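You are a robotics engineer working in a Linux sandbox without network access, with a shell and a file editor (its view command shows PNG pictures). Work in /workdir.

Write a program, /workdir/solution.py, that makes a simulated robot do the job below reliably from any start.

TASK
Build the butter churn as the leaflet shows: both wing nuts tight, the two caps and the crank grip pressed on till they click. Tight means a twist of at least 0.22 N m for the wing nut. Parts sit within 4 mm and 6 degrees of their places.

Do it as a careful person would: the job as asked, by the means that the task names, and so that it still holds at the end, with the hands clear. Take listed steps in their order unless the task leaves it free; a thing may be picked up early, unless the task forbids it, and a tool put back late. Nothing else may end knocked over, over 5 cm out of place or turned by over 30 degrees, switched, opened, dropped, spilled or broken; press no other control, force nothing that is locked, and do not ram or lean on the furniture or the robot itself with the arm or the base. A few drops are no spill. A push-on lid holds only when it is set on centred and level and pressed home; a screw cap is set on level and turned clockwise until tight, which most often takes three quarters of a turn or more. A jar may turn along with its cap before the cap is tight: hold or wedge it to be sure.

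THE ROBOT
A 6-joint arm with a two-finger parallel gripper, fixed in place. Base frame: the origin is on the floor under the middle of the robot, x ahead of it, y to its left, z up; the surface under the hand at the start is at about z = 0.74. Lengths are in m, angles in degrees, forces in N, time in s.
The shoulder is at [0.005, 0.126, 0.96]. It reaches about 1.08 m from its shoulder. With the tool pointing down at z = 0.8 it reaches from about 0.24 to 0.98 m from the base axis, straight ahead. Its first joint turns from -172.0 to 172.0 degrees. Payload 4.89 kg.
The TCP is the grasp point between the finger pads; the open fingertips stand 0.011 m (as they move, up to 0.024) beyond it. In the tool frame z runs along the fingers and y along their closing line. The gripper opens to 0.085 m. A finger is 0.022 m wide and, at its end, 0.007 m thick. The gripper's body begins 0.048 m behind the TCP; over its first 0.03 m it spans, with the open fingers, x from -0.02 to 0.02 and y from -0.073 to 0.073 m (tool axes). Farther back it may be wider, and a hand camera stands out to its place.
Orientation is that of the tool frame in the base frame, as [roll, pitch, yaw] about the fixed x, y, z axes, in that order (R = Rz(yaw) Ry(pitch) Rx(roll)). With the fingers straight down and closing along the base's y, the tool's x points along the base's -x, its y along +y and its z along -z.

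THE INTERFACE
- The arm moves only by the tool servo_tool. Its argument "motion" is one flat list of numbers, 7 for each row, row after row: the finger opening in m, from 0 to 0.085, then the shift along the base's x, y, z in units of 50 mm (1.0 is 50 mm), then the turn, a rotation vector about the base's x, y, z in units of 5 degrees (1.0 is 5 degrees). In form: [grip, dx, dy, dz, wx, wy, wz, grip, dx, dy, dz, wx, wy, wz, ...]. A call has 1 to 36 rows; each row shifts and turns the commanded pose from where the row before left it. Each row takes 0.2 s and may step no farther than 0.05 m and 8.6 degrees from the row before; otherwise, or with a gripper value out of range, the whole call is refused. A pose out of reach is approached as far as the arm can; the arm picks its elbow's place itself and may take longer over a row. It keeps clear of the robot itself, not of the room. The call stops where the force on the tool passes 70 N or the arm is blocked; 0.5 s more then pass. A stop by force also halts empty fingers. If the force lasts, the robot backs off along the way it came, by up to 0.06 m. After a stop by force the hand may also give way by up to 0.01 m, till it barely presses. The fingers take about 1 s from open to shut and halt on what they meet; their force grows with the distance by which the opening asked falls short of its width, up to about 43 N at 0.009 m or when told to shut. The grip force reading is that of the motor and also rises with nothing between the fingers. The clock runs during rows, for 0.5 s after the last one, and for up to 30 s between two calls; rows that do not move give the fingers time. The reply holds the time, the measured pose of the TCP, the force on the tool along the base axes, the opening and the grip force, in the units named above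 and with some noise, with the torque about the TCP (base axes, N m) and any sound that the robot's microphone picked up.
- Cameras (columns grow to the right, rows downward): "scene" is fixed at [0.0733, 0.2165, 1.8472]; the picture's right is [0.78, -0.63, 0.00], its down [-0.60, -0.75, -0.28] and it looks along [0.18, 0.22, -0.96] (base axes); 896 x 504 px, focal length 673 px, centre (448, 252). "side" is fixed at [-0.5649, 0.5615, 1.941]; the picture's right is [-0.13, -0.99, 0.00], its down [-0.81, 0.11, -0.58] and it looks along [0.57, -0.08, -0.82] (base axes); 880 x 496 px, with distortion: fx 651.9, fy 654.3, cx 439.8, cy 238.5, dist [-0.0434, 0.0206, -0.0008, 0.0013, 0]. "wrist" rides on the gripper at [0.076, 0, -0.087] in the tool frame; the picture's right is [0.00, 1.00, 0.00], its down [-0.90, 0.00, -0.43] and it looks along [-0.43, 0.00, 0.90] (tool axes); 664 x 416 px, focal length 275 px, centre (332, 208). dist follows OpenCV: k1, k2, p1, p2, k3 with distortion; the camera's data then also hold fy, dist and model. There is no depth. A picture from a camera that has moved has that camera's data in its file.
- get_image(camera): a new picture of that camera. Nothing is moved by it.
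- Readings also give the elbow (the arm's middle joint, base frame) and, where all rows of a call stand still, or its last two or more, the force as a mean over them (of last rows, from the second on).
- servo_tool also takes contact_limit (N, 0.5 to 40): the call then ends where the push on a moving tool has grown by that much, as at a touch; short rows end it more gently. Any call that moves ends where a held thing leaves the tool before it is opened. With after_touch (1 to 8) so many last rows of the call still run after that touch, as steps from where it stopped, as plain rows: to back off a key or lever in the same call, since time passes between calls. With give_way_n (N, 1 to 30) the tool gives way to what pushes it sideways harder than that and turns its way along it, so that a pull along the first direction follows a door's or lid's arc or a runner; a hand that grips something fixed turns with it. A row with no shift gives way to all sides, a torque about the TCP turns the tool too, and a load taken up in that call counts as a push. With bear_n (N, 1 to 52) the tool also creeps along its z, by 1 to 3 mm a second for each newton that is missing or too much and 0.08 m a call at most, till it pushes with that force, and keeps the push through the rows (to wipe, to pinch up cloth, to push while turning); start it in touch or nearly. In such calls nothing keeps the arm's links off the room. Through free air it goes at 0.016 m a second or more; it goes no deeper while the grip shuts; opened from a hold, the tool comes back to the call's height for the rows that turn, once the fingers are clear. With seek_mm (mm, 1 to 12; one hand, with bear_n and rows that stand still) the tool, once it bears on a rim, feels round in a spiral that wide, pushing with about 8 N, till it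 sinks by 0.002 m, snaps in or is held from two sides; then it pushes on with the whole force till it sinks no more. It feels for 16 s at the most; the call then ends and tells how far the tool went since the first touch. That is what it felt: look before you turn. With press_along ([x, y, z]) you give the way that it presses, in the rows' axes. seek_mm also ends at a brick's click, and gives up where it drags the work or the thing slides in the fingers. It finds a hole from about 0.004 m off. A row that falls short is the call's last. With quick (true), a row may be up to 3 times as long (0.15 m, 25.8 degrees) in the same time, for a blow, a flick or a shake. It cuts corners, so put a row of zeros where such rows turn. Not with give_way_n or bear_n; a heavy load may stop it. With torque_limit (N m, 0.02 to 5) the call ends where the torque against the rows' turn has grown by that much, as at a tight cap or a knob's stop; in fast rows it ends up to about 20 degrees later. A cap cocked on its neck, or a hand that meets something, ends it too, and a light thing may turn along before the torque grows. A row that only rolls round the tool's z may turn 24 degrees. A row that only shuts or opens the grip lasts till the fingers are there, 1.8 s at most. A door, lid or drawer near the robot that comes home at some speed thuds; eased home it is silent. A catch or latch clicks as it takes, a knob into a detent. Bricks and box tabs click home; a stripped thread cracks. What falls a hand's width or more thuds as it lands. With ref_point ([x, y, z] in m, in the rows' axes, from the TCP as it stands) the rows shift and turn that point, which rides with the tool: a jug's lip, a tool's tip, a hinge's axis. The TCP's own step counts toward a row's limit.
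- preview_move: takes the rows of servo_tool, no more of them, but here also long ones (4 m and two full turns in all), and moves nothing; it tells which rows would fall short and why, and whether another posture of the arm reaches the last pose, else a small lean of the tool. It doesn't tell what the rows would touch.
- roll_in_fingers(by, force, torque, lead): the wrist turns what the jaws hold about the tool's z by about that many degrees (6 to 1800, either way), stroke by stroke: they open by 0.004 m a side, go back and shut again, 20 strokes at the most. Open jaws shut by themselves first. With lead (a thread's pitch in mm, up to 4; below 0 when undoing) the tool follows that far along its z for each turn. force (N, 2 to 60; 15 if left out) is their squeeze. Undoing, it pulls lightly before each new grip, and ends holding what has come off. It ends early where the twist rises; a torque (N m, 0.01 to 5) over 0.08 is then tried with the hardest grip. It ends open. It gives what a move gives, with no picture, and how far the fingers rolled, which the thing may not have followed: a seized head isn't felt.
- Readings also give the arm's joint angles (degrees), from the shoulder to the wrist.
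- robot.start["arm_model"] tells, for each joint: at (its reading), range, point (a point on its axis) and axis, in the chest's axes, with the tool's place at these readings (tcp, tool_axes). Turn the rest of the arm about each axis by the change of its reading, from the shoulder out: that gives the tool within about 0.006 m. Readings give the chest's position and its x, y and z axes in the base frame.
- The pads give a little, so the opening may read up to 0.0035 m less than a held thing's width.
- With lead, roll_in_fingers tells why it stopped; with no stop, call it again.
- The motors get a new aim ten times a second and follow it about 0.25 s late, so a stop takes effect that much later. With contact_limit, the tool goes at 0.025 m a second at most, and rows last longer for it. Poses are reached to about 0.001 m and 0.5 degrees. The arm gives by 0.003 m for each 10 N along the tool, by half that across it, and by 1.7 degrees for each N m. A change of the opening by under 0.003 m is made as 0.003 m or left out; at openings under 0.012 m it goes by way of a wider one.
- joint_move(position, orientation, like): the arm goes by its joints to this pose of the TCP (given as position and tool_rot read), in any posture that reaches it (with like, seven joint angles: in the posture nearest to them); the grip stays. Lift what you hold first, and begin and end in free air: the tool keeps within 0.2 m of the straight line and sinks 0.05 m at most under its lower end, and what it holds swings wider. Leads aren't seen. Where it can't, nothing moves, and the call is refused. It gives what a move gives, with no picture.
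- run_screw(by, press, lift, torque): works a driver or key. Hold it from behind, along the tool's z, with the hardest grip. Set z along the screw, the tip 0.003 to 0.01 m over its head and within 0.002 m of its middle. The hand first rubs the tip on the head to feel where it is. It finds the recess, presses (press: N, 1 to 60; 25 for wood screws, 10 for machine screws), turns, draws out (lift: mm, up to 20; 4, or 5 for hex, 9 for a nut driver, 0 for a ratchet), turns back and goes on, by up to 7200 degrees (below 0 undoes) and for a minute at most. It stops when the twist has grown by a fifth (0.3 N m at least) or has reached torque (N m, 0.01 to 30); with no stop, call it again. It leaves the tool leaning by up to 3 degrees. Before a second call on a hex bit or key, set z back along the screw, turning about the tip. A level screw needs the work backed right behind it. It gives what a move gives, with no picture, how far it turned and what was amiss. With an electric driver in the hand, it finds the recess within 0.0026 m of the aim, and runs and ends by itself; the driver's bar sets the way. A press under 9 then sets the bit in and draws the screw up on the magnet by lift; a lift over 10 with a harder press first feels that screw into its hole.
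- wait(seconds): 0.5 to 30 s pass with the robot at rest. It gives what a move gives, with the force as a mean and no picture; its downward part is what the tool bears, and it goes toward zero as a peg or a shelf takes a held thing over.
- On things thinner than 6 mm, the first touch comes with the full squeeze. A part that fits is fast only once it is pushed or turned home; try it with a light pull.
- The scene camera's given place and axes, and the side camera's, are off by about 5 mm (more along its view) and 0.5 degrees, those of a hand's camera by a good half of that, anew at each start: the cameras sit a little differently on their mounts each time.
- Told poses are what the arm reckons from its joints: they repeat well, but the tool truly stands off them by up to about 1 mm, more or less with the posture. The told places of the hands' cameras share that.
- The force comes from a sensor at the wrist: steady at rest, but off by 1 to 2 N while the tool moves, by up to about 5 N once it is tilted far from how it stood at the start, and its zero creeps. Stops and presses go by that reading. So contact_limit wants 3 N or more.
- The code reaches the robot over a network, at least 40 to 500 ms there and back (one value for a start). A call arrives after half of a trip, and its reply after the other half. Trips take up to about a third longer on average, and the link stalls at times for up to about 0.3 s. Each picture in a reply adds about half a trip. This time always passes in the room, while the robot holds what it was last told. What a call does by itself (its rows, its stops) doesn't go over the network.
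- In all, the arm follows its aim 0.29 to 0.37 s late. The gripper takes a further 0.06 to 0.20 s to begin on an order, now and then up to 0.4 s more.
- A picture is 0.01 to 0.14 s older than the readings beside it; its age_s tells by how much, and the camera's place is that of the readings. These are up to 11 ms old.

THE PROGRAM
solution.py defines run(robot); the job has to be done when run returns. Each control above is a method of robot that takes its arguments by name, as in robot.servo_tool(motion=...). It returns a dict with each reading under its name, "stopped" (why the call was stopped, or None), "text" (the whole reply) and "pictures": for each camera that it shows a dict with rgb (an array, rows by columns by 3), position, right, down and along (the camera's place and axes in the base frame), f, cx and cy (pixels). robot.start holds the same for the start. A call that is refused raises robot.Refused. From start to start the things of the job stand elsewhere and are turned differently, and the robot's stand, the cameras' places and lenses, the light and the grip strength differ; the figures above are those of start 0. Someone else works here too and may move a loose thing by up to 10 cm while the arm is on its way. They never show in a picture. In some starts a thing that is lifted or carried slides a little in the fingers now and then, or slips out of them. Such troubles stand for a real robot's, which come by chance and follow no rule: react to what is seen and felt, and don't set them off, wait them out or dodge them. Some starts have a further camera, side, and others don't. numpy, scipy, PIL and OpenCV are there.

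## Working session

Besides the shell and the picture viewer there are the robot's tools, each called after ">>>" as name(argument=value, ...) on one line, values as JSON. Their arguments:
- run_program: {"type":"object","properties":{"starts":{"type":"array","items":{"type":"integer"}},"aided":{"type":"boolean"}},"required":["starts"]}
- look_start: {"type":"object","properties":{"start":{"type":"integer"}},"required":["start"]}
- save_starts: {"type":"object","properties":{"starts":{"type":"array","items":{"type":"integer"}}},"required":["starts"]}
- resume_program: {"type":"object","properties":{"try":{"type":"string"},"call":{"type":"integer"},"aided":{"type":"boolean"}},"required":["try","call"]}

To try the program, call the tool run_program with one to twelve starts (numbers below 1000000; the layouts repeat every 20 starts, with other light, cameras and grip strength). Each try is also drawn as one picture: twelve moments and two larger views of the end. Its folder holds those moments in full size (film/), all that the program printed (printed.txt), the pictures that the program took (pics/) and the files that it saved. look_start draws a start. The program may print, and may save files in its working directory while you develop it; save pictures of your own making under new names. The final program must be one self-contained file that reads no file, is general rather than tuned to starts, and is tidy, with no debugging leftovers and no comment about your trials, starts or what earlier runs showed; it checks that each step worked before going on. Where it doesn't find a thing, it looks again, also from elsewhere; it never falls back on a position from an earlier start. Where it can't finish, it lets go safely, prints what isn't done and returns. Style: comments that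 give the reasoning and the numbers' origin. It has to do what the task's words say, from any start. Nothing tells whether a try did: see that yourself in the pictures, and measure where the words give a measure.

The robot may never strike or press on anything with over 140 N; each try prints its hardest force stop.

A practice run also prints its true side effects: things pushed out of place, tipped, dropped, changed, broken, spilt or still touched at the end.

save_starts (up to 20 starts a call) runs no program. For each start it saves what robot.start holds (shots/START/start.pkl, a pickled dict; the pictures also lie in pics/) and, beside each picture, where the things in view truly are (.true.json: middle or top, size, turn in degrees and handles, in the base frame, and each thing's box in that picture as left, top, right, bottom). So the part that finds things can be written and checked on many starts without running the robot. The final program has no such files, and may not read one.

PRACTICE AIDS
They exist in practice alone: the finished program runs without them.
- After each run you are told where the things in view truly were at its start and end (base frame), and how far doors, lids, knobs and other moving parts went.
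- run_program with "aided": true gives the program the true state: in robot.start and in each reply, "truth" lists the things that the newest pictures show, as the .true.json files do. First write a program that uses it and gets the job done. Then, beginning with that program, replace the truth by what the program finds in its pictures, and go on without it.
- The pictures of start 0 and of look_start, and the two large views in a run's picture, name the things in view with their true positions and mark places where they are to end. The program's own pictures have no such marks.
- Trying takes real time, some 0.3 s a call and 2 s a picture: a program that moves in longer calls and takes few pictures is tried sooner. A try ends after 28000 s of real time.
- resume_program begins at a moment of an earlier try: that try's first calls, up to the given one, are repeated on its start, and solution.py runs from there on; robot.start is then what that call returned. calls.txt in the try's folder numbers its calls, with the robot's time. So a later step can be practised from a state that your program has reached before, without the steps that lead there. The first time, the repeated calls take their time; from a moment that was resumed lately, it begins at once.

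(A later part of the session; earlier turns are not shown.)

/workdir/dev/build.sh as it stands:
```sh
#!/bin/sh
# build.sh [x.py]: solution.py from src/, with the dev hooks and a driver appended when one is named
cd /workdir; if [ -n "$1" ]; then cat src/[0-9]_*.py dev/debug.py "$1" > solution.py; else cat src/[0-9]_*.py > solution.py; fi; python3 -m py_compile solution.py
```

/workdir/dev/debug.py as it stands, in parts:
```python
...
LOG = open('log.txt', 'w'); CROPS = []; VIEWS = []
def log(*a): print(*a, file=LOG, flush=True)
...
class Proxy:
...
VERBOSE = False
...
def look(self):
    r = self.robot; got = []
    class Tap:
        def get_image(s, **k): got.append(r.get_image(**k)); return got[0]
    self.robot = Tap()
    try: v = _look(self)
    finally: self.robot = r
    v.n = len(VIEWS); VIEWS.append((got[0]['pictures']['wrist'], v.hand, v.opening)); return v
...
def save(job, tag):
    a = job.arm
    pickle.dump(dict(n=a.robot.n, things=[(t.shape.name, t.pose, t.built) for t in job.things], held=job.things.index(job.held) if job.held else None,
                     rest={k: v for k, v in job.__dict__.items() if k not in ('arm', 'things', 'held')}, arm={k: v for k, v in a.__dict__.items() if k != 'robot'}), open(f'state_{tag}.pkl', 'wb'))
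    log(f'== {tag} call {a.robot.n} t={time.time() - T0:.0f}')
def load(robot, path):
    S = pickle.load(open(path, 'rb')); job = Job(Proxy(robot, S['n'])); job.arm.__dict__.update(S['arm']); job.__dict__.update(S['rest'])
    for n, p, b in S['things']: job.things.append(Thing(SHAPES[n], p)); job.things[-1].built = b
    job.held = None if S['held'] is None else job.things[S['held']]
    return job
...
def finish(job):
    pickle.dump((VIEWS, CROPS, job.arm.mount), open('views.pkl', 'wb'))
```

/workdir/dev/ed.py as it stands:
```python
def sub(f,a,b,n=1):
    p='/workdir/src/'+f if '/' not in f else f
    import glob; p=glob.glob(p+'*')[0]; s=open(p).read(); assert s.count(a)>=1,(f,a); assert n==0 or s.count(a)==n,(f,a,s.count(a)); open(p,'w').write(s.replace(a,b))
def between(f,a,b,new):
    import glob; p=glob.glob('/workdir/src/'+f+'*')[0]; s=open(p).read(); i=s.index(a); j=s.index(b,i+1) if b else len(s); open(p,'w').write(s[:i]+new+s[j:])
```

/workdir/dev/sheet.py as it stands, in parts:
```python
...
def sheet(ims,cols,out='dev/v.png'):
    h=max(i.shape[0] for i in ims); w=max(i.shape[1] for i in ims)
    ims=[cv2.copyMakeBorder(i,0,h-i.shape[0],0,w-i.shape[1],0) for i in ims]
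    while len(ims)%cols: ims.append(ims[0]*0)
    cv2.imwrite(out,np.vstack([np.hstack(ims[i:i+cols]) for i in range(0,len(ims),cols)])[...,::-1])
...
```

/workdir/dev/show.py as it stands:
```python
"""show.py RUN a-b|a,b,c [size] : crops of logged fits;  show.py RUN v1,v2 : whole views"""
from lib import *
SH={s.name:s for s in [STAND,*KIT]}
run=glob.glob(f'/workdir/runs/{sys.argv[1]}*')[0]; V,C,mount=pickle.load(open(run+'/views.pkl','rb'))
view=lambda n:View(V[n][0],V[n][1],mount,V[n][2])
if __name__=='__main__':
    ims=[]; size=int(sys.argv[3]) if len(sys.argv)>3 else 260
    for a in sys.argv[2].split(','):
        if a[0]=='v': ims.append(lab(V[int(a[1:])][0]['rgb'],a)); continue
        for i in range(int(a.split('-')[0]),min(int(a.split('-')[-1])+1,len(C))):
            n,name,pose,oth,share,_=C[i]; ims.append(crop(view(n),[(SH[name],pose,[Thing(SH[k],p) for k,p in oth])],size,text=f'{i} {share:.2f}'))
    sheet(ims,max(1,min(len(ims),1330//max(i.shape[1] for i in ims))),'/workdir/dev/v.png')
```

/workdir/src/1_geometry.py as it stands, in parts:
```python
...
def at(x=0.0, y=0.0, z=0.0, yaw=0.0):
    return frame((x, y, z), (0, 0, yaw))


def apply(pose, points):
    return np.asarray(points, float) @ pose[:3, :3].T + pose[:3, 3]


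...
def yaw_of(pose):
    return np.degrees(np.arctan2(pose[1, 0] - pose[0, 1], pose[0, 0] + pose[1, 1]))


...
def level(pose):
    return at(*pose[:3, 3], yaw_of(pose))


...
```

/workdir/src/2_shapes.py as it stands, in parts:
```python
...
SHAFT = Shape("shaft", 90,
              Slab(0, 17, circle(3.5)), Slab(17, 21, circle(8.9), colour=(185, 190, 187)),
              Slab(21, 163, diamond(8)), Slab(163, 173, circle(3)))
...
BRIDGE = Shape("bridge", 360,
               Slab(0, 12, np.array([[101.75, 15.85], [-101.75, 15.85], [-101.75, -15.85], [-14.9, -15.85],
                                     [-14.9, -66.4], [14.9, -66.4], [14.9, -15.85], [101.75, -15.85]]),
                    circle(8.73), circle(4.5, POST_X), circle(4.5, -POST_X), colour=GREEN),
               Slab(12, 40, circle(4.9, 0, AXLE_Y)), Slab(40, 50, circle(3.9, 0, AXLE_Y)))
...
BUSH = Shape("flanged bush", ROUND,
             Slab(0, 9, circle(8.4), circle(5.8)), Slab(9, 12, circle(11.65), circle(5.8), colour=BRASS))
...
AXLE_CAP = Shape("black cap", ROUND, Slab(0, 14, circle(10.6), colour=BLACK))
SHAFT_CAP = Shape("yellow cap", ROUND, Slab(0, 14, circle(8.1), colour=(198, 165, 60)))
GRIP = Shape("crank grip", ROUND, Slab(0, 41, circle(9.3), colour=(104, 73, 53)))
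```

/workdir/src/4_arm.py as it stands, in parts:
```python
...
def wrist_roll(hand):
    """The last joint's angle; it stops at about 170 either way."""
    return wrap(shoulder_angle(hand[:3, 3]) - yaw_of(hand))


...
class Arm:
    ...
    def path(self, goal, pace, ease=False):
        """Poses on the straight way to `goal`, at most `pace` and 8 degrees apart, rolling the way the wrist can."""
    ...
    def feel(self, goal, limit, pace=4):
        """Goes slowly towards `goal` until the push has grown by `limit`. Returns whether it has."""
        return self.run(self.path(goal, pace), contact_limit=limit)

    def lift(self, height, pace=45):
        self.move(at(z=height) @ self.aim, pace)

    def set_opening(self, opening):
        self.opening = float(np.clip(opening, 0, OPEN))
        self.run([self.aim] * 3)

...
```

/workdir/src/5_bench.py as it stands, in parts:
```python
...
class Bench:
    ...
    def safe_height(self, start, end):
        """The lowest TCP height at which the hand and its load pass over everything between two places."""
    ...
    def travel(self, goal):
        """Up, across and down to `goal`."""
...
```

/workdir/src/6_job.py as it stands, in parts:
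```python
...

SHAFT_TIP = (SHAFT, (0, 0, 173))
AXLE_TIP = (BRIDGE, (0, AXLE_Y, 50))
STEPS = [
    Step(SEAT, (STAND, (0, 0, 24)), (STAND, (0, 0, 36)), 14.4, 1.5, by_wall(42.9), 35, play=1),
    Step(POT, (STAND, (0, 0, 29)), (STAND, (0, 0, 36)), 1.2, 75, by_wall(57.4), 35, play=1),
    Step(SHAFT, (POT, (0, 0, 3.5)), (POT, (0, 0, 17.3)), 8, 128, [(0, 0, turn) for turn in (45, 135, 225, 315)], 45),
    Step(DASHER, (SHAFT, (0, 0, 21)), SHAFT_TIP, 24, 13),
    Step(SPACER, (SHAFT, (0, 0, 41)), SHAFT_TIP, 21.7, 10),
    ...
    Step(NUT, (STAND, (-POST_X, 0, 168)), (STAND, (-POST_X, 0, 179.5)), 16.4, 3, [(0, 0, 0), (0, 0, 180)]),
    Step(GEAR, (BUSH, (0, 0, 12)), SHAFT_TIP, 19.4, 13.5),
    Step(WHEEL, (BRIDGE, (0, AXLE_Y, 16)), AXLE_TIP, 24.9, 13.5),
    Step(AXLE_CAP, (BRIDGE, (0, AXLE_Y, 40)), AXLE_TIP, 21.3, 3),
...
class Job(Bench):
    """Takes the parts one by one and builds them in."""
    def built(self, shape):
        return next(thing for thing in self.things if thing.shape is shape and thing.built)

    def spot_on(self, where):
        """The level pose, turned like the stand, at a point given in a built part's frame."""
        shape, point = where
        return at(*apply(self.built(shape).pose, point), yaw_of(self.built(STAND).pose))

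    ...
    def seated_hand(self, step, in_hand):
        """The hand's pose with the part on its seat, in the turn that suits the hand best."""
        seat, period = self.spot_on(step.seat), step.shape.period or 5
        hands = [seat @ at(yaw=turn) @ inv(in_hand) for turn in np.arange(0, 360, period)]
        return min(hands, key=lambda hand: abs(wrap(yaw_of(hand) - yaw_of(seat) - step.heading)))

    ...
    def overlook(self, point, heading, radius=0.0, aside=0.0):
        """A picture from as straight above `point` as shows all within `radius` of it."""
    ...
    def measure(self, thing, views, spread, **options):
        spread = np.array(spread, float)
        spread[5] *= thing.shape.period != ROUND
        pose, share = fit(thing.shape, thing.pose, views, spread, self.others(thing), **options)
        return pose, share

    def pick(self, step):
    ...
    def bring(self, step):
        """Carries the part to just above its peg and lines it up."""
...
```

```bash
cd /workdir; d=$(ls -d runs/* | tail -1); echo $d; cat $d/log.txt | grep -v "servo {} .* w 4[0-9]" | cut -c1-260
```

```text
runs/017_start0
   #322 servo {} [343.1 369.  940.4] yaw -169.7 F [0.17, 0.38, 0.24] T [0.03, 0.02, -0.01] w 17.7 43.1 
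   #323 servo {'bear_n': 4, 'torque_limit': 0.2} [342.4 368.7 939.8] yaw 9.8 F [-4.4, -0.5, 3.8] T [-0.04, 0.06, 0.03] w 17.7 41.9 
left [-0.86 -0.08  5.51] roll 25.980310587335083
   #325 servo {} [343.8 369.  938. ] yaw -169.7 F [-0.13, -0.08, -0.11] T [0.01, -0.02, -0.01] w 17.7 43.1 
   #326 servo {'bear_n': 4, 'torque_limit': 0.2} [342.  368.6 937.5] yaw 10.1 F [-5.1, -0.9, 5.0] T [0.0, 0.06, 0.02] w 17.7 43.0 
left [-1.26 -0.18  3.21] roll 25.699833117683085
   #328 servo {} [344.  368.7 935.8] yaw -169.7 F [0.07, 0.25, -0.24] T [0.09, 0.01, -0.01] w 17.7 40.6 
   #329 servo {'bear_n': 4, 'torque_limit': 0.2} [344.  368.  935.7] yaw 145.2 F [-2.6, -3.1, 5.7] T [-0.01, 0.04, 0.03] w 17.7 40.7 
   #330 servo {'bear_n': 4, 'torque_limit': 0.2} [342.9 367.8 935.4] yaw 100.4 F [0.2, -4.8, 3.5] T [-0.07, 0.14, 0.02] w 17.7 41.2 
   #331 servo {'bear_n': 4, 'torque_limit': 0.2} [342.2 368.3 935. ] yaw 55.2 F [-2.7, -7.3, 4.3] T [-0.18, -0.06, 0.02] w 17.7 40.5 
   #332 servo {'bear_n': 4, 'torque_limit': 0.2} [342.2 368.8 934.1] yaw 10.3 F [-2.2, -7.4, 4.3] T [-0.09, 0.08, -0.01] w 17.7 39.7 
left [-1.06  0.02 -0.19] roll 25.50635864340211
   #334 servo {} [343.7 369.2 933.1] yaw -169.8 F [0.12, -3.06, 0.07] T [0.01, -0.03, -0.01] w 17.7 41.2 
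   #335 servo {'bear_n': 4, 'torque_limit': 0.2} [343.5 368.4 932.7] yaw 145.2 F [-0.8, -5.3, 2.9] T [0.0, -0.08, 0.03] w 17.7 40.5 
   #336 servo {'bear_n': 4, 'torque_limit': 0.2} [342.7 369.8 932.8] yaw 100.3 F [2.0, -3.0, 4.7] T [0.03, 0.03, 0.01] w 16.3 37.4 
   #337 servo {'bear_n': 4, 'torque_limit': 0.2} [343.2 369.6 932.5] yaw 55.2 F [3.9, -0.4, 2.2] T [0.1, -0.04, 0.03] w 16.3 37.0 
   #338 servo {'bear_n': 4, 'torque_limit': 0.2} [343.7 369.  932.2] yaw 10.2 F [5.7, 2.2, 3.7] T [0.17, -0.11, 0.02] w 16.3 36.6 
left [ 0.44  0.22 -2.09] roll 25.513905792358912
   #340 servo {} [340.3 368.1 931.9] yaw -169.8 F [-0.52, 1.02, 2.08] T [0.06, 0.0, -0.02] w 16.3 37.4 
   #341 servo {'bear_n': 4, 'torque_limit': 0.2} [340.7 370.3 931.7] yaw 145.5 F [1.2, 7.0, 4.1] T [0.06, 0.14, 0.12] w 16.3 36.9 
   #342 servo {'bear_n': 4, 'torque_limit': 0.2} [342.7 369.2 931.8] yaw 100.8 F [2.1, 11.3, 3.3] T [0.07, -0.15, 0.09] w 16.3 37.6 
   #343 servo {'bear_n': 4, 'torque_limit': 0.2} [344.2 367.6 931.9] yaw 55.3 F [5.2, 7.8, 3.0] T [0.06, -0.1, 0.07] w 16.3 37.6 
   #344 servo {'bear_n': 4, 'torque_limit': 0.2} [344.8 366.2 931.8] yaw 10.4 F [13.4, -0.3, 4.3] T [-0.05, -0.23, 0.08] w 16.3 37.3 
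left [ 1.54 -2.58 -2.49] roll 24.938242217913597
Traceback (most recent call last):
  File "solution.py", line 977, in run
    regrip(180)
    ~~~~~~^^^^^
  File "solution.py", line 968, in regrip
    arm.run([arm.aim] * 3 + rows + rows[-1:] * 2); arm.set_opening(6)
    ~~~~~~~^^^^^^^^^^^^^^^^^^^^^^^^^^^^^^^^^^^^^^
  File "solution.py", line 537, in run
    self.read(self.robot.servo_tool(motion=[float(value) for value in rows], **limits))
              ~~~~~~~~~~~~~~~~~~~~~^^^^^^^^^^^^^^^^^^^^^^^^^^^^^^^^^^^^^^^^^^^^^^^^^^^
  File "solution.py", line 914, in f
    s.n += 1; r = getattr(s.r, name)(**k)
                  ~~~~~~~~~~~~~~~~~~^^^^^
Refused: row 4 steps farther than a row can; nothing moved
```

```bash
cd /workdir; cat > dev/x.py <<'E'

def run(robot):
    global VERBOSE
    job = load(robot, '/workdir/runs/016_start0/state_10b.pkl'); arm = job.arm
    try:
        step = STEPS[10]; thing = job.held; goal = job.seated_hand(step, job.in_hand); VERBOSE = True
        arm.feel(goal, 4, 1)
        axis = apply(arm.pose, job.in_hand[:3, 3])[:2]
        def spin(by, pace, z=None, drop=0):
            n = int(np.ceil(abs(by) / pace)); s = level(arm.aim); s[:2, 3] = axis
            if z: s[2, 3] = z
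            return [s @ at(z=-drop * (i + 1) / n, yaw=by * (i + 1) / n) for i in range(n)]
        arm.run([at(z=-1) @ arm.aim] * 3)
        arm.run(spin(-210, 10, drop=0.7))
        height = goal[2, 3]
        total = 210
        for k in range(16):
            arm.opening = 46; arm.run([arm.aim] * 3)
            if k == 0: arm.run([at(z=height - arm.aim[2, 3]) @ arm.aim] * 2)
            rows = spin(190 if k else 150, 20); arm.run(rows + rows[-1:] * 2); arm.set_opening(21)
            done = False
            for part in range(1 if total < 1700 else 10):
                if arm.run(spin(-190, 12) if total < 1700 else spin(-19, 2), torque_limit=0.12): done = True; break
            total += 180; log('total', total, 'roll', wrist_roll(arm.pose))
            if done: break
        save(job, '10d')
        for k in range(16):
            rows = spin(-1.5, 1); arm.run(rows + rows[-1:] * 3)
            if abs(arm.torque[2]) > 0.45: break
        thing.pose = at(*axis, 908, yaw_of(arm.pose) + 36); thing.built = True; job.held = None
        arm.set_opening(40); arm.lift(50, 20); v = arm.look(); thing.pose, _ = job.measure(thing, [v], (1, 1, 2, 0, 0, 10))
        save(job, '11')
        bush = job.built(BUSH); arm.opening = 12.5
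        top = job.spot_on((BRIDGE, (0, 0, 15))) @ at(z=23.9, yaw=45)
        job.travel(top @ at(z=12)); arm.look()
        arm.feel(top, 4, 1)
        for f in (20, 30, 40, 50, 1):
            arm.run([arm.aim] * 8, bear_n=f); log('left', (arm.pose - top)[:3, 3])
        arm.lift(50, 20)
        views = [arm.look(), job.overlook(apply(bush.pose, [0, 0, 12]), yaw_of(arm.aim), 12)]
        bush.pose = job.spot_on(STEPS[9].seat); bush.pose, _ = job.measure(bush, views, (2, 2, 2, 1, 1, 3))
        save(job, '11x')
    except Exception: traceback.print_exc(file=LOG); print(traceback.format_exc()[-300:])
    finish(job)
E
dev/build.sh dev/x.py
```

```text
(no output)
```

>>> resume_program(try="016_start0", call=314)

```text
start 0: the program ran to its end; ended at 738 s after 97 calls; force stops 0; side effects: none; picture: runs/018_start0/film.png
truly, at the start (base frame, m): churn stand middle [0.273, 0.418, 0.83], turned -34.0 degrees; rubber seat middle [0.174, 0.703, 0.754], turned -31.0 degrees; churn pot middle [0.042, 0.778, 0.796], turned -31.0 degrees; square shaft middle [0.098, 0.51, 0.83], turned -31.0 degrees; wooden dasher middle [0.035, 0.56, 0.754], turned -31.0 degrees; wooden dasher middle [0.114, 0.613, 0.754], turned -31.0 degrees; wooden spacer middle [0.359, 0.209, 0.754], turned -43.0 degrees; splash lid middle [-0.044, 0.642, 0.754], turned -31.0 degrees; churn bridge middle [0.587, 0.285, 0.777], turned -43.0 degrees; flanged bush middle [0.403, 0.256, 0.75], turned -43.0 degrees; small gear middle [0.41, 0.161, 0.756], turned -43.0 degrees; thrust washer middle [0.454, 0.209, 0.754], turned -43.0 degrees; crank wheel middle [0.519, 0.08, 0.761], turned -43.0 degrees; wing nut middle [0.458, 0.308, 0.753], turned 27.0 degrees; wing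 nut middle [0.51, 0.273, 0.753], turned 27.0 degrees; shaft cap middle [0.506, 0.181, 0.751], turned -43.0 degrees
truly, at the end (base frame, m): churn stand middle [0.273, 0.417, 0.83], turned -35.0 degrees; churn pot middle [0.273, 0.417, 0.821], turned -105.0 degrees; square shaft middle [0.273, 0.417, 0.859], turned -122.0 degrees; wooden dasher middle [0.273, 0.417, 0.845], turned -26.0 degrees; splash lid middle [0.274, 0.417, 0.878], turned -65.0 degrees; churn bridge middle [0.259, 0.396, 0.921], turned -35.0 degrees; flanged bush middle [0.274, 0.417, 0.906], turned -18.0 degrees; small gear middle [0.41, 0.161, 0.756], turned -43.0 degrees; thrust washer middle [0.243, 0.374, 0.91], turned -12.0 degrees; crank wheel middle [0.519, 0.08, 0.761], turned -43.0 degrees; wing nut middle [0.458, 0.308, 0.753], turned 27.0 degrees; wing nut middle [0.343, 0.369, 0.917], turned 117.0 degrees; shaft cap middle [0.506, 0.181, 0.751], turned -43.0 degrees; axle cap middle [0.579, 0.188, 0.751], turned -43.0 degrees; crank grip middle [0.621, 0.149, 0.765], turned -43.0 degrees; churn leaflet middle [0.506, 0.7, 0.873], turned -50.0 degrees
```

```bash
cd /workdir; d=$(ls -d runs/* | tail -1); echo $d; cat $d/log.txt | grep -v "servo {} .* w 4[0-9]" | grep -v "servo {} .* w 2[01].*0\.[0-9] $" | cut -c1-260; grep -A30 "== 10d" $d/log.txt | cut -c1-160 | head -20
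```

```text
runs/018_start0
   #315 servo {'contact_limit': 4} [343.1 368.6 941.8] yaw 145.4 F [0.7, -0.7, -0.3] T [-0.02, 0.03, -0.01] w 17.7 40.6 ['stopped in row 10: TOUCH']
   #316 servo {} [343.1 368.6 941.8] yaw 145.4 F [-0.03, -0.39, 2.27] T [-0.05, 0.08, -0.01] w 17.7 40.9 
   #317 servo {} [342.6 368.9 941. ] yaw -64.7 F [-0.2, -0.2, 2.8] T [0.03, 0.01, 0.03] w 17.7 40.5 
   #322 servo {'torque_limit': 0.12} [343.  368.5 934.3] yaw -104.8 F [-0.6, -0.3, -0.1] T [0.03, -0.04, 0.02] w 22.1 1.4 
total 390 roll 140.5139847454543
   #326 servo {'torque_limit': 0.12} [342.8 368.9 934.4] yaw -104.7 F [0.3, -0.4, -0.4] T [0.07, 0.02, 0.02] w 21.2 1.4 
total 570 roll 140.47109149754647
   #330 servo {'torque_limit': 0.12} [342.9 368.6 934.4] yaw -104.9 F [0.1, -0.2, -0.3] T [0.03, 0.02, 0.02] w 21.2 1.2 
total 750 roll 140.63195938141666
   #334 servo {'torque_limit': 0.12} [342.8 368.8 934.5] yaw -104.9 F [0.1, -0.3, -0.3] T [0.05, 0.02, 0.02] w 21.6 0.3 
total 930 roll 140.66038358727508
   #338 servo {'torque_limit': 0.12} [342.9 368.6 934.5] yaw -104.7 F [0.0, -0.1, -0.1] T [0.01, 0.0, 0.02] w 21.6 0.9 
total 1110 roll 140.43222118146906
   #342 servo {'torque_limit': 0.12} [342.9 368.8 934.5] yaw -104.7 F [-0.1, 0.0, -0.5] T [0.0, -0.02, 0.01] w 20.7 0.6 
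total 1290 roll 140.4531223455267
   #346 servo {'torque_limit': 0.12} [342.9 368.7 934.5] yaw -104.6 F [-0.3, -0.3, -0.5] T [0.05, -0.05, 0.01] w 21.2 1.0 
total 1470 roll 140.34249888921732
   #350 servo {'torque_limit': 0.12} [342.9 368.7 934.4] yaw -104.7 F [-0.4, -0.5, -0.2] T [0.08, -0.05, 0.02] w 21.2 1.1 
total 1650 roll 140.44232435500726
   #354 servo {'torque_limit': 0.12} [342.8 368.7 934.5] yaw -104.8 F [-0.6, -0.7, 0.6] T [0.04, -0.01, 0.02] w 21.6 0.0 
total 1830 roll 140.55002142622556
   #358 servo {'torque_limit': 0.12} [342.8 368.7 934.5] yaw 66.2 F [0.1, -0.2, -0.3] T [0.03, 0.02, 0.03] w 21.6 0.2 
   #359 servo {'torque_limit': 0.12} [342.8 368.8 934.4] yaw 47.5 F [0.0, -0.3, -0.1] T [0.04, -0.01, 0.02] w 21.6 0.4 
   #360 servo {'torque_limit': 0.12} [342.9 368.8 934.4] yaw 28.3 F [0.3, -0.1, -0.5] T [0.01, 0.05, 0.03] w 21.6 0.6 
   #361 servo {'torque_limit': 0.12} [342.9 368.8 934.3] yaw 9.6 F [-0.1, -0.2, -0.1] T [0.03, -0.03, 0.02] w 21.6 0.8 
   #362 servo {'torque_limit': 0.12} [342.9 368.7 934.3] yaw -9.5 F [0.0, -0.2, -0.1] T [0.02, -0.01, 0.02] w 21.6 1.3 
   #363 servo {'torque_limit': 0.12} [342.7 368.7 934.2] yaw -28.9 F [0.1, -0.1, -0.1] T [0.02, 0.0, 0.02] w 21.6 0.8 
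   #364 servo {'torque_limit': 0.12} [342.7 368.7 934.5] yaw -47.7 F [-0.1, -0.6, 0.1] T [0.06, -0.02, 0.0] w 21.6 0.8 
   #365 servo {'torque_limit': 0.12} [342.7 368.7 934.4] yaw -66.5 F [0.3, 0.2, -0.3] T [-0.02, 0.03, 0.03] w 21.6 1.0 
   #366 servo {'torque_limit': 0.12} [342.7 368.7 934.3] yaw -85.7 F [0.1, 0.1, 0.0] T [-0.01, -0.01, 0.03] w 21.6 0.7 
   #367 servo {'torque_limit': 0.12} [342.7 368.7 934.3] yaw -104.6 F [0.1, 0.1, -0.4] T [-0.03, 0.01, 0.02] w 21.6 0.4 
total 2010 roll 140.3575464104374
   #371 servo {'torque_limit': 0.12} [342.7 368.7 934.3] yaw 66.4 F [0.2, -0.2, -0.2] T [0.03, 0.01, 0.02] w 20.7 1.2 
   #372 servo {'torque_limit': 0.12} [342.7 368.7 934.2] yaw 47.3 F [0.4, -0.1, -0.3] T [0.02, 0.04, 0.03] w 20.7 0.5 
   #373 servo {'torque_limit': 0.12} [342.7 368.7 934.1] yaw 28.4 F [0.6, -0.3, -0.3] T [0.04, 0.07, 0.02] w 20.7 1.2 
   #374 servo {'torque_limit': 0.12} [342.7 368.7 934.1] yaw 9.5 F [0.2, -0.4, 0.2] T [0.05, 0.02, 0.03] w 20.7 1.2 
   #375 servo {'torque_limit': 0.12} [342.7 368.7 934.6] yaw -9.6 F [0.3, -0.6, -0.5] T [0.09, 0.04, 0.02] w 20.7 0.7 
   #376 servo {'torque_limit': 0.12} [342.7 368.7 934.5] yaw -28.7 F [0.3, -0.2, 0.0] T [0.04, 0.03, 0.02] w 20.7 1.3 
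   #377 servo {'torque_limit': 0.12} [342.7 368.7 934.4] yaw -47.6 F [0.3, 0.0, -0.1] T [0.01, 0.03, 0.02] w 20.7 0.6 
   #378 servo {'torque_limit': 0.12} [342.7 368.7 934.3] yaw -66.4 F [0.5, -0.1, -0.1] T [0.0, 0.05, 0.07] w 21.2 1.5 
   #379 servo {'torque_limit': 0.12} [342.6 368.7 934.3] yaw -76.9 F [0.1, -0.2, -0.5] T [0.05, 0.01, 0.09] w 21.6 3.2 ['stopped in row 7: the torque grew by the amount asked; the commanded pose is now the measured one']
total 2190 roll 112.66524837578902
== 10d call 379 t=388
   #380 servo {} [342.6 368.7 934.3] yaw -78.3 F [0.25, -0.32, -0.33] T [0.0, -0.04, 0.18] w 22.1 3.3 
   #381 servo {} [342.6 368.8 934.2] yaw -79.7 F [0.3, -0.54, -0.24] T [0.16, 0.02, 0.19] w 22.3 4.5 
   #382 servo {} [342.5 368.8 934.2] yaw -81.1 F [0.37, -0.44, -0.16] T [0.08, 0.04, 0.2] w 22.3 4.5 
   #383 servo {} [342.5 368.8 934.2] yaw -82.5 F [0.28, -0.31, -0.36] T [0.1, 0.04, 0.22] w 22.3 5.0 
   #384 servo {} [342.5 368.8 934.2] yaw -84.3 F [0.35, -0.47, -0.45] T [0.08, 0.07, 0.25] w 22.8 6.0 
   #390 servo {} [342.4 368.9 934.2] yaw -92.7 F [0.44, -0.2, -0.26] T [0.02, 0.01, 0.42] w 21.6 11.5 
   #391 servo {} [342.4 369.  934.2] yaw -94.2 F [0.49, -0.05, -0.1] T [-0.09, -0.03, 0.42] w 21.6 11.8 
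   #392 servo {} [342.4 369.  934.2] yaw -95.5 F [0.44, -0.26, -0.35] T [0.12, 0.07, 0.44] w 22.1 12.5 
   #393 servo {} [342.5 368.9 934.1] yaw -98.1 F [0.44, -0.81, -0.24] T [0.07, 0.0, -0.01] w 21.2 0.1 ['stopped in row 5: the held thing left the tool; the commanded pose is now the measured one']
  0 measure wing nut v[0] 0.47 [343.24 369.1  908.69   0.     0.   -63.42] d [0.57 0.25 0.69 0.   0.   1.48]
== 11 call 398 t=497
   #399 servo {} [272.9 416.9 984.7] yaw 10.6 F [0.25, -0.39, -0.33] T [0.08, 0.06, -0.01] w 12.4 0.1 
   #400 servo {} [273.1 417.  946.9] yaw 10.6 F [0.25, -0.21, -0.07] T [0.07, 0.02, 0.0] w 12.4 0.1 
   #402 servo {'contact_limit': 4} [272.9 416.9 941.1] yaw 10.6 F [0.1, -0.4, 0.5] T [0.06, 0.03, -0.01] w 12.4 0.1 ['stopped in row 9: TOUCH']
   #403 servo {'bear_n': 20} [272.9 416.8 940.4] yaw 10.6 F [-2.64, -3.26, 17.88] T [-0.05, 0.16, -0.02] w 12.9 0.8 
left [-0.28 -0.01  5.57]
   #404 servo {'bear_n': 30} [273.1 417.1 935.7] yaw 10.6 F [-3.43, -4.11, 26.43] T [-0.13, 0.17, -0.01] w 12.9 1.2 
left [-0.08  0.29  0.87]
   #405 servo {'bear_n': 40} [273.1 417.3 935.7] yaw 10.6 F [-5.34, -5.48, 38.86] T [-0.23, 0.18, -0.02] w 13.1 2.3 
left [-0.08  0.49  0.87]
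   #406 servo {'bear_n': 50} [273.1 417.4 935.7] yaw 10.6 F [-6.69, -6.78, 48.71] T [-0.35, 0.23, -0.01] w 13.1 3.7 
left [-0.08  0.59  0.87]
   #407 servo {'bear_n': 1} [273.2 417.1 935.8] yaw 10.6 F [-0.7, -1.57, 7.97] T [0.08, 0.07, 0.0] w 12.4 0.0 
left [0.02 0.29 0.97]
   #408 servo {} [273.  417.  985.3] yaw 10.6 F [0.07, -0.46, -0.37] T [0.08, 0.03, -0.02] w 12.4 0.1 
   #410 servo {} [348.6 429.4 985.2] yaw 10.6 F [0.3, -0.15, -0.23] T [0.06, 0.02, 0.0] w 12.4 0.1 
  1 measure flanged bush v[2, 3] 0.76 [274.07 416.01 899.64   0.36  -0.95 -34.47] d [ 0.86 -0.79  0.7   0.36 -0.95  0.  ]
== 11x call 411 t=566
== 10d call 379 t=388
   #380 servo {} [342.6 368.7 934.3] yaw -78.3 F [0.25, -0.32, -0.33] T [0.0, -0.04, 0.18] w 22.1 3.3 
   #381 servo {} [342.6 368.8 934.2] yaw -79.7 F [0.3, -0.54, -0.24] T [0.16, 0.02, 0.19] w 22.3 4.5 
   #382 servo {} [342.5 368.8 934.2] yaw -81.1 F [0.37, -0.44, -0.16] T [0.08, 0.04, 0.2] w 22.3 4.5 
   #383 servo {} [342.5 368.8 934.2] yaw -82.5 F [0.28, -0.31, -0.36] T [0.1, 0.04, 0.22] w 22.3 5.0 
   #384 servo {} [342.5 368.8 934.2] yaw -84.3 F [0.35, -0.47, -0.45] T [0.08, 0.07, 0.25] w 22.8 6.0 
   #385 servo {} [342.5 368.9 934.3] yaw -85.3 F [0.44, -0.48, -0.54] T [0.0, 0.06, 0.31] w 21.2 10.8 
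   #386 servo {} [342.5 368.9 934.3] yaw -86.8 F [0.47, -0.43, -0.13] T [0.09, 0.06, 0.32] w 21.2 10.1 
   #387 servo {} [342.5 368.9 934.3] yaw -88.5 F [0.52, -0.38, -0.14] T [0.01, 0.0, 0.34] w 21.2 10.4 
   #388 servo {} [342.5 368.9 934.2] yaw -89.8 F [0.6, -0.26, -0.23] T [0.08, 0.06, 0.37] w 21.2 10.6 
   #389 servo {} [342.5 368.9 934.2] yaw -91.3 F [0.38, -0.35, -0.24] T [0.09, 0.03, 0.39] w 21.6 10.5 
   #390 servo {} [342.4 368.9 934.2] yaw -92.7 F [0.44, -0.2, -0.26] T [0.02, 0.01, 0.42] w 21.6 11.5 
   #391 servo {} [342.4 369.  934.2] yaw -94.2 F [0.49, -0.05, -0.1] T [-0.09, -0.03, 0.42] w 21.6 11.8 
   #392 servo {} [342.4 369.  934.2] yaw -95.5 F [0.44, -0.26, -0.35] T [0.12, 0.07, 0.44] w 22.1 12.5 
   #393 servo {} [342.5 368.9 934.1] yaw -98.1 F [0.44, -0.81, -0.24] T [0.07, 0.0, -0.01] w 21.2 0.1 ['stopped in row 5: the held thing left the tool; the comm
   #394 servo {} [342.5 368.9 934.2] yaw -99.3 F [0.29, -0.35, -0.4] T [0.02, -0.03, -0.01] w 21.2 0.1 
   #395 servo {} [342.6 368.9 934.2] yaw -100.9 F [0.51, -0.09, -0.36] T [0.06, 0.0, 0.02] w 21.6 0.9 
   #396 servo {} [342.6 368.9 934.1] yaw -100.9 F [0.3, -0.28, -0.4] T [0.09, 0.02, -0.01] w 40.5 0.1 
   #397 servo {} [342.9 369.2 984.4] yaw -100.9 F [0.25, -0.38, -0.54] T [0.08, -0.01, -0.02] w 40.5 0.0 
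  0 measure wing nut v[0] 0.47 [343.24 369.1  908.69   0.     0.   -63.42] d [0.57 0.25 0.69 0.   0.   1.48]
```

```bash
cd /workdir; grep -n "^ *39[2-5]" runs/018_start0/calls.txt | cut -c1-300; cat > dev/x.py <<'E'

def run(robot):
    global VERBOSE
    job = Job(Proxy(robot, 392)); arm = job.arm; arm.opening = 21; VERBOSE = True
    S = pickle.load(open('/workdir/runs/018_start0/state_10d.pkl', 'rb')); arm.mount = S['arm']['mount']
    arm.look()
    for k in range(10):
        rows = [arm.aim @ at(yaw=-(1.5 if k < 4 else 5))]; arm.run(rows * 4); arm.look()
        if k < 3: log(arm.text)
    finish(job)
E
dev/build.sh dev/x.py
```

```text
392:392 704.5 s servo_tool
393:393 706.2 s servo_tool
394:394 707.8 s servo_tool
395:395 709.5 s servo_tool
```

>>> resume_program(try="018_start0", call=392)

```text
start 0: the program ran to its end; ended at 722 s after 21 calls; force stops 0; side effects: ch nut1 is still touched; picture: runs/019_start0/film.png
truly, at the start (base frame, m): churn stand middle [0.273, 0.418, 0.83], turned -34.0 degrees; rubber seat middle [0.174, 0.703, 0.754], turned -31.0 degrees; churn pot middle [0.042, 0.778, 0.796], turned -31.0 degrees; square shaft middle [0.098, 0.51, 0.83], turned -31.0 degrees; wooden dasher middle [0.035, 0.56, 0.754], turned -31.0 degrees; wooden dasher middle [0.114, 0.613, 0.754], turned -31.0 degrees; wooden spacer middle [0.359, 0.209, 0.754], turned -43.0 degrees; splash lid middle [-0.044, 0.642, 0.754], turned -31.0 degrees; churn bridge middle [0.587, 0.285, 0.777], turned -43.0 degrees; flanged bush middle [0.403, 0.256, 0.75], turned -43.0 degrees; small gear middle [0.41, 0.161, 0.756], turned -43.0 degrees; thrust washer middle [0.454, 0.209, 0.754], turned -43.0 degrees; crank wheel middle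 [0.519, 0.08, 0.761], turned -43.0 degrees; wing nut middle [0.458, 0.308, 0.753], turned 27.0 degrees; wing nut middle [0.51, 0.273, 0.753], turned 27.0 degrees; shaft cap middle [0.506, 0.181, 0.751], turned -43.0 degrees
truly, at the end (base frame, m): churn stand middle [0.273, 0.417, 0.83], turned -35.0 degrees; churn pot middle [0.273, 0.417, 0.821], turned -105.0 degrees; square shaft middle [0.273, 0.416, 0.859], turned -122.0 degrees; splash lid middle [0.274, 0.417, 0.878], turned -65.0 degrees; churn bridge middle [0.259, 0.396, 0.921], turned -35.0 degrees; flanged bush middle [0.273, 0.416, 0.911], turned -18.0 degrees; small gear middle [0.41, 0.161, 0.756], turned -43.0 degrees; thrust washer middle [0.243, 0.374, 0.91], turned -12.0 degrees; crank wheel middle [0.519, 0.08, 0.761], turned -43.0 degrees; wing nut middle [0.458, 0.308, 0.753], turned 27.0 degrees; wing nut middle [0.343, 0.369, 0.917], turned 92.0 degrees; shaft cap middle [0.506, 0.181, 0.751], turned -43.0 degrees; axle cap middle [0.579, 0.188, 0.751], turned -43.0 degrees; crank grip middle [0.621, 0.149, 0.765], turned -43.0 degrees; churn gears tray middle [0.521, 0.215, 0.746], turned -43.0 degrees; churn leaflet middle [0.506, 0.7, 0.873], turned -50.0 degrees
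```

```bash
cd /workdir; d=$(ls -d runs/* | tail -1); echo $d; cat $d/log.txt | grep -v "^chest\|^elbow\|^joint\|^clock\|^position\|^tool_rot\|^ft_\|^gripper\|^mean" | cut -c1-260; cd dev; python3 - <<E
import sys; sys.argv=['x','$(basename $d | cut -c1-3)']
from show import *
sheet([lab(cv2.resize(V[i][0]['rgb'][120:330,230:440],None,fx=1.5,fy=1.5,interpolation=cv2.INTER_CUBIC),str(i)) for i in (0,1,2,3,4,6,8,10)],4,'/workdir/dev/v.png')
E
```

```text
runs/019_start0
   #394 servo {} [342.4 368.8 934.4] yaw -98.1 F [0.4, -0.66, -0.17] T [0.04, 0.03, -0.01] w 21.2 0.4 ['stopped in row 4: the held thing left the tool; the commanded pose is now the measured one']
stops so far: 1, the hardest at 88 N
stopped in row 4: the held thing left the tool; the commanded pose is now the measured one
   #396 servo {} [342.5 368.9 934.3] yaw -99.7 F [0.84, -0.07, -0.11] T [0.08, 0.04, 0.01] w 21.2 0.5 
stops so far: 1, the hardest at 88 N
   #398 servo {} [342.6 369.  934.3] yaw -101.2 F [0.63, 0.13, -0.3] T [0.04, 0.03, 0.05] w 22.1 1.6 
stops so far: 1, the hardest at 88 N
   #400 servo {} [342.6 369.1 934.3] yaw -102.7 F [0.42, -0.54, -0.21] T [0.06, 0.01, 0.01] w 21.2 0.3 
   #402 servo {} [342.5 369.3 934.3] yaw -106.6 F [0.35, -0.49, -0.12] T [0.1, 0.03, 0.63] w 22.8 19.1 
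   #404 servo {} [342.5 369.3 934.3] yaw -111.2 F [0.75, -0.79, -0.13] T [0.24, 0.08, 0.73] w 22.8 19.6 
   #406 servo {} [342.5 369.4 934.3] yaw -116.1 F [0.55, -0.52, 0.1] T [0.16, 0.02, 0.83] w 23.2 20.8 
   #408 servo {} [342.6 369.4 934.3] yaw -121.1 F [2.94, 1.13, 0.09] T [-0.07, -0.06, 0.93] w 23.7 22.5 
   #410 servo {} [342.5 369.3 934.3] yaw -126.3 F [2.32, 1.28, -0.18] T [-0.09, -0.08, 0.9] w 23.9 22.2 
   #412 servo {} [342.6 369.2 934.3] yaw -130.9 F [0.85, -0.43, 0.11] T [-0.15, -0.08, 1.02] w 24.8 22.4 
```

View /workdir/dev/v.png

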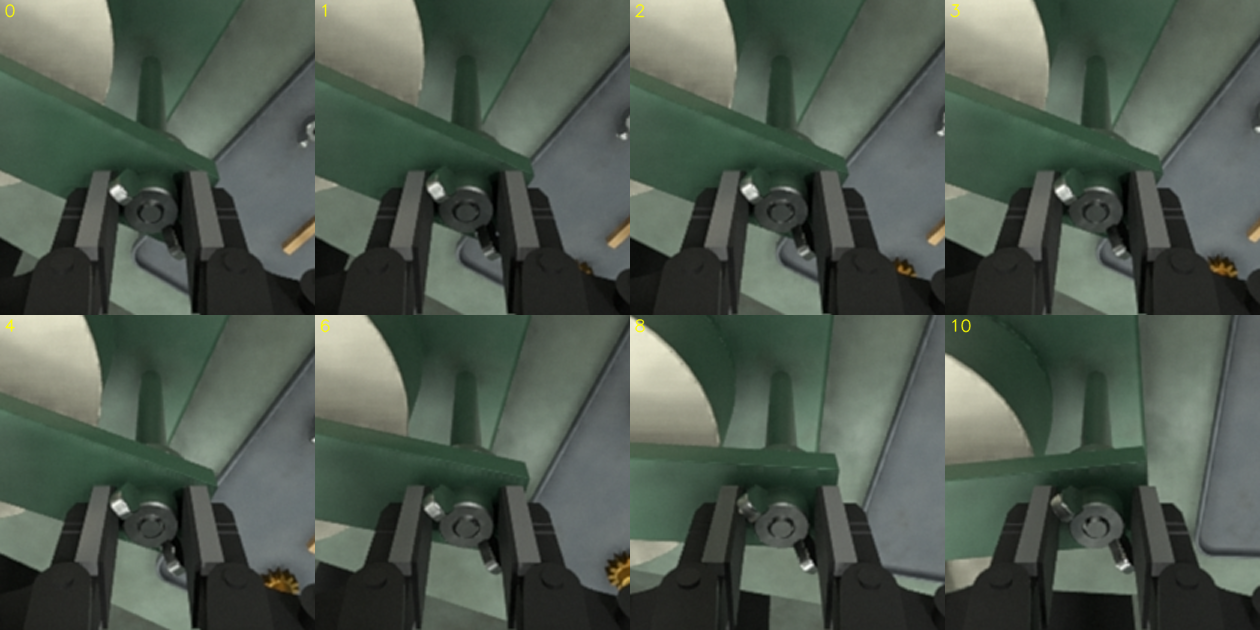

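```bash
cd /workdir
python3 - <<'E'
import sys; sys.path.insert(0,'dev')
from ed import *
sub('6_job','SHAFT_TIP = (SHAFT','ON_FLATS = [(0, 0, 22.5 + turn) for turn in range(0, 360, 45)]\nSHAFT_TIP = (SHAFT')
sub('6_job',"SHAFT_TIP, 24, 13)","SHAFT_TIP, 24, 13, ON_FLATS)",2)
sub('6_job',"19.4, 13.5)","19.4, 13.5, ON_FLATS)")
sub('6_job',"24.9, 13.5)","24.9, 13.5, ON_FLATS)")
E
cat > dev/x.py <<'E'

def place(job, step, thing):
    arm = job.arm; goal = job.seated_hand(step, job.in_hand)
    peg = job.spot_on(step.peg)
    log('err', (apply(arm.pose, job.in_hand[:3, 3]) - peg[:3, 3]), 'F', arm.force)
    arm.feel(at(z=-3) @ goal, 5, 2)
    log('left', (arm.pose - goal)[:3, 3], 'below peg', peg[2, 3] - apply(arm.pose, job.in_hand[:3, 3])[2])
    if step.shape in (AXLE_CAP, SHAFT_CAP, GRIP):
        for f in (12, 24, 36, 48, 1):
            arm.run([arm.aim] * 6, bear_n=f); log('left', (arm.pose - goal)[:3, 3])
    thing.pose = job.spot_on(step.seat) @ at(yaw=yaw_of(arm.pose @ job.in_hand) - yaw_of(job.spot_on(step.seat))); thing.built = True; job.held = None
    arm.set_opening(step.width + 10); arm.aim = arm.pose; arm.lift(job.safe_height(arm.aim, arm.aim) - arm.aim[2, 3], 20)
    views = [arm.look(), job.overlook(apply(thing.pose, [0, 0, thing.shape.height]), yaw_of(arm.aim), thing.shape.radius)]
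    thing.pose, _ = job.measure(thing, views, (2, 2, 2, 1, 1, 3))
def run(robot):
    job = load(robot, '/workdir/runs/018_start0/state_11x.pkl')
    try:
        for i in range(12, 17):
            step = STEPS[i]
            thing = job.pick(step); log('held', job.arm.width, job.arm.force, job.arm.torque); save(job, f'{i}p')
            job.bring(step); save(job, f'{i}b')
            place(job, step, thing)
            save(job, str(i + 1))
    except Exception: traceback.print_exc(file=LOG); print(traceback.format_exc()[-300:])
    finish(job)
E
dev/build.sh dev/x.py
```

```text
(no output)
```

>>> resume_program(try="018_start0", call=411)

```text
start 0: the program ran to its end; ended at 968 s after 149 calls; force stops 0; side effects: none; picture: runs/020_start0/film.png
truly, at the start (base frame, m): churn stand middle [0.273, 0.418, 0.83], turned -34.0 degrees; rubber seat middle [0.174, 0.703, 0.754], turned -31.0 degrees; churn pot middle [0.042, 0.778, 0.796], turned -31.0 degrees; square shaft middle [0.098, 0.51, 0.83], turned -31.0 degrees; wooden dasher middle [0.035, 0.56, 0.754], turned -31.0 degrees; wooden dasher middle [0.114, 0.613, 0.754], turned -31.0 degrees; wooden spacer middle [0.359, 0.209, 0.754], turned -43.0 degrees; splash lid middle [-0.044, 0.642, 0.754], turned -31.0 degrees; churn bridge middle [0.587, 0.285, 0.777], turned -43.0 degrees; flanged bush middle [0.403, 0.256, 0.75], turned -43.0 degrees; small gear middle [0.41, 0.161, 0.756], turned -43.0 degrees; thrust washer middle [0.454, 0.209, 0.754], turned -43.0 degrees; crank wheel middle [0.519, 0.08, 0.761], turned -43.0 degrees; wing nut middle [0.458, 0.308, 0.753], turned 27.0 degrees; wing nut middle [0.51, 0.273, 0.753], turned 27.0 degrees; shaft cap middle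 [0.506, 0.181, 0.751], turned -43.0 degrees
truly, at the end (base frame, m): churn stand middle [0.273, 0.417, 0.83], turned -35.0 degrees; churn pot middle [0.273, 0.417, 0.821], turned -105.0 degrees; square shaft middle [0.274, 0.416, 0.859], turned -124.0 degrees; splash lid middle [0.274, 0.417, 0.878], turned -65.0 degrees; churn bridge middle [0.259, 0.396, 0.921], turned -35.0 degrees; flanged bush middle [0.274, 0.417, 0.906], turned -18.0 degrees; small gear middle [0.274, 0.417, 0.924], turned -35.0 degrees; thrust washer middle [0.243, 0.374, 0.91], turned -12.0 degrees; crank wheel middle [0.243, 0.373, 0.929], turned -34.0 degrees; wing nut middle [0.458, 0.308, 0.753], turned 27.0 degrees; wing nut middle [0.343, 0.369, 0.917], turned 117.0 degrees; shaft cap middle [0.274, 0.416, 0.944], turned -11.0 degrees; axle cap middle [0.243, 0.373, 0.943], turned 14.0 degrees; crank grip middle [0.229, 0.352, 0.945], turned -13.0 degrees; churn leaflet middle [0.506, 0.7, 0.873], turned -50.0 degrees; churn gears tray middle [0.521, 0.215, 0.746], turned -43.0 degrees
```

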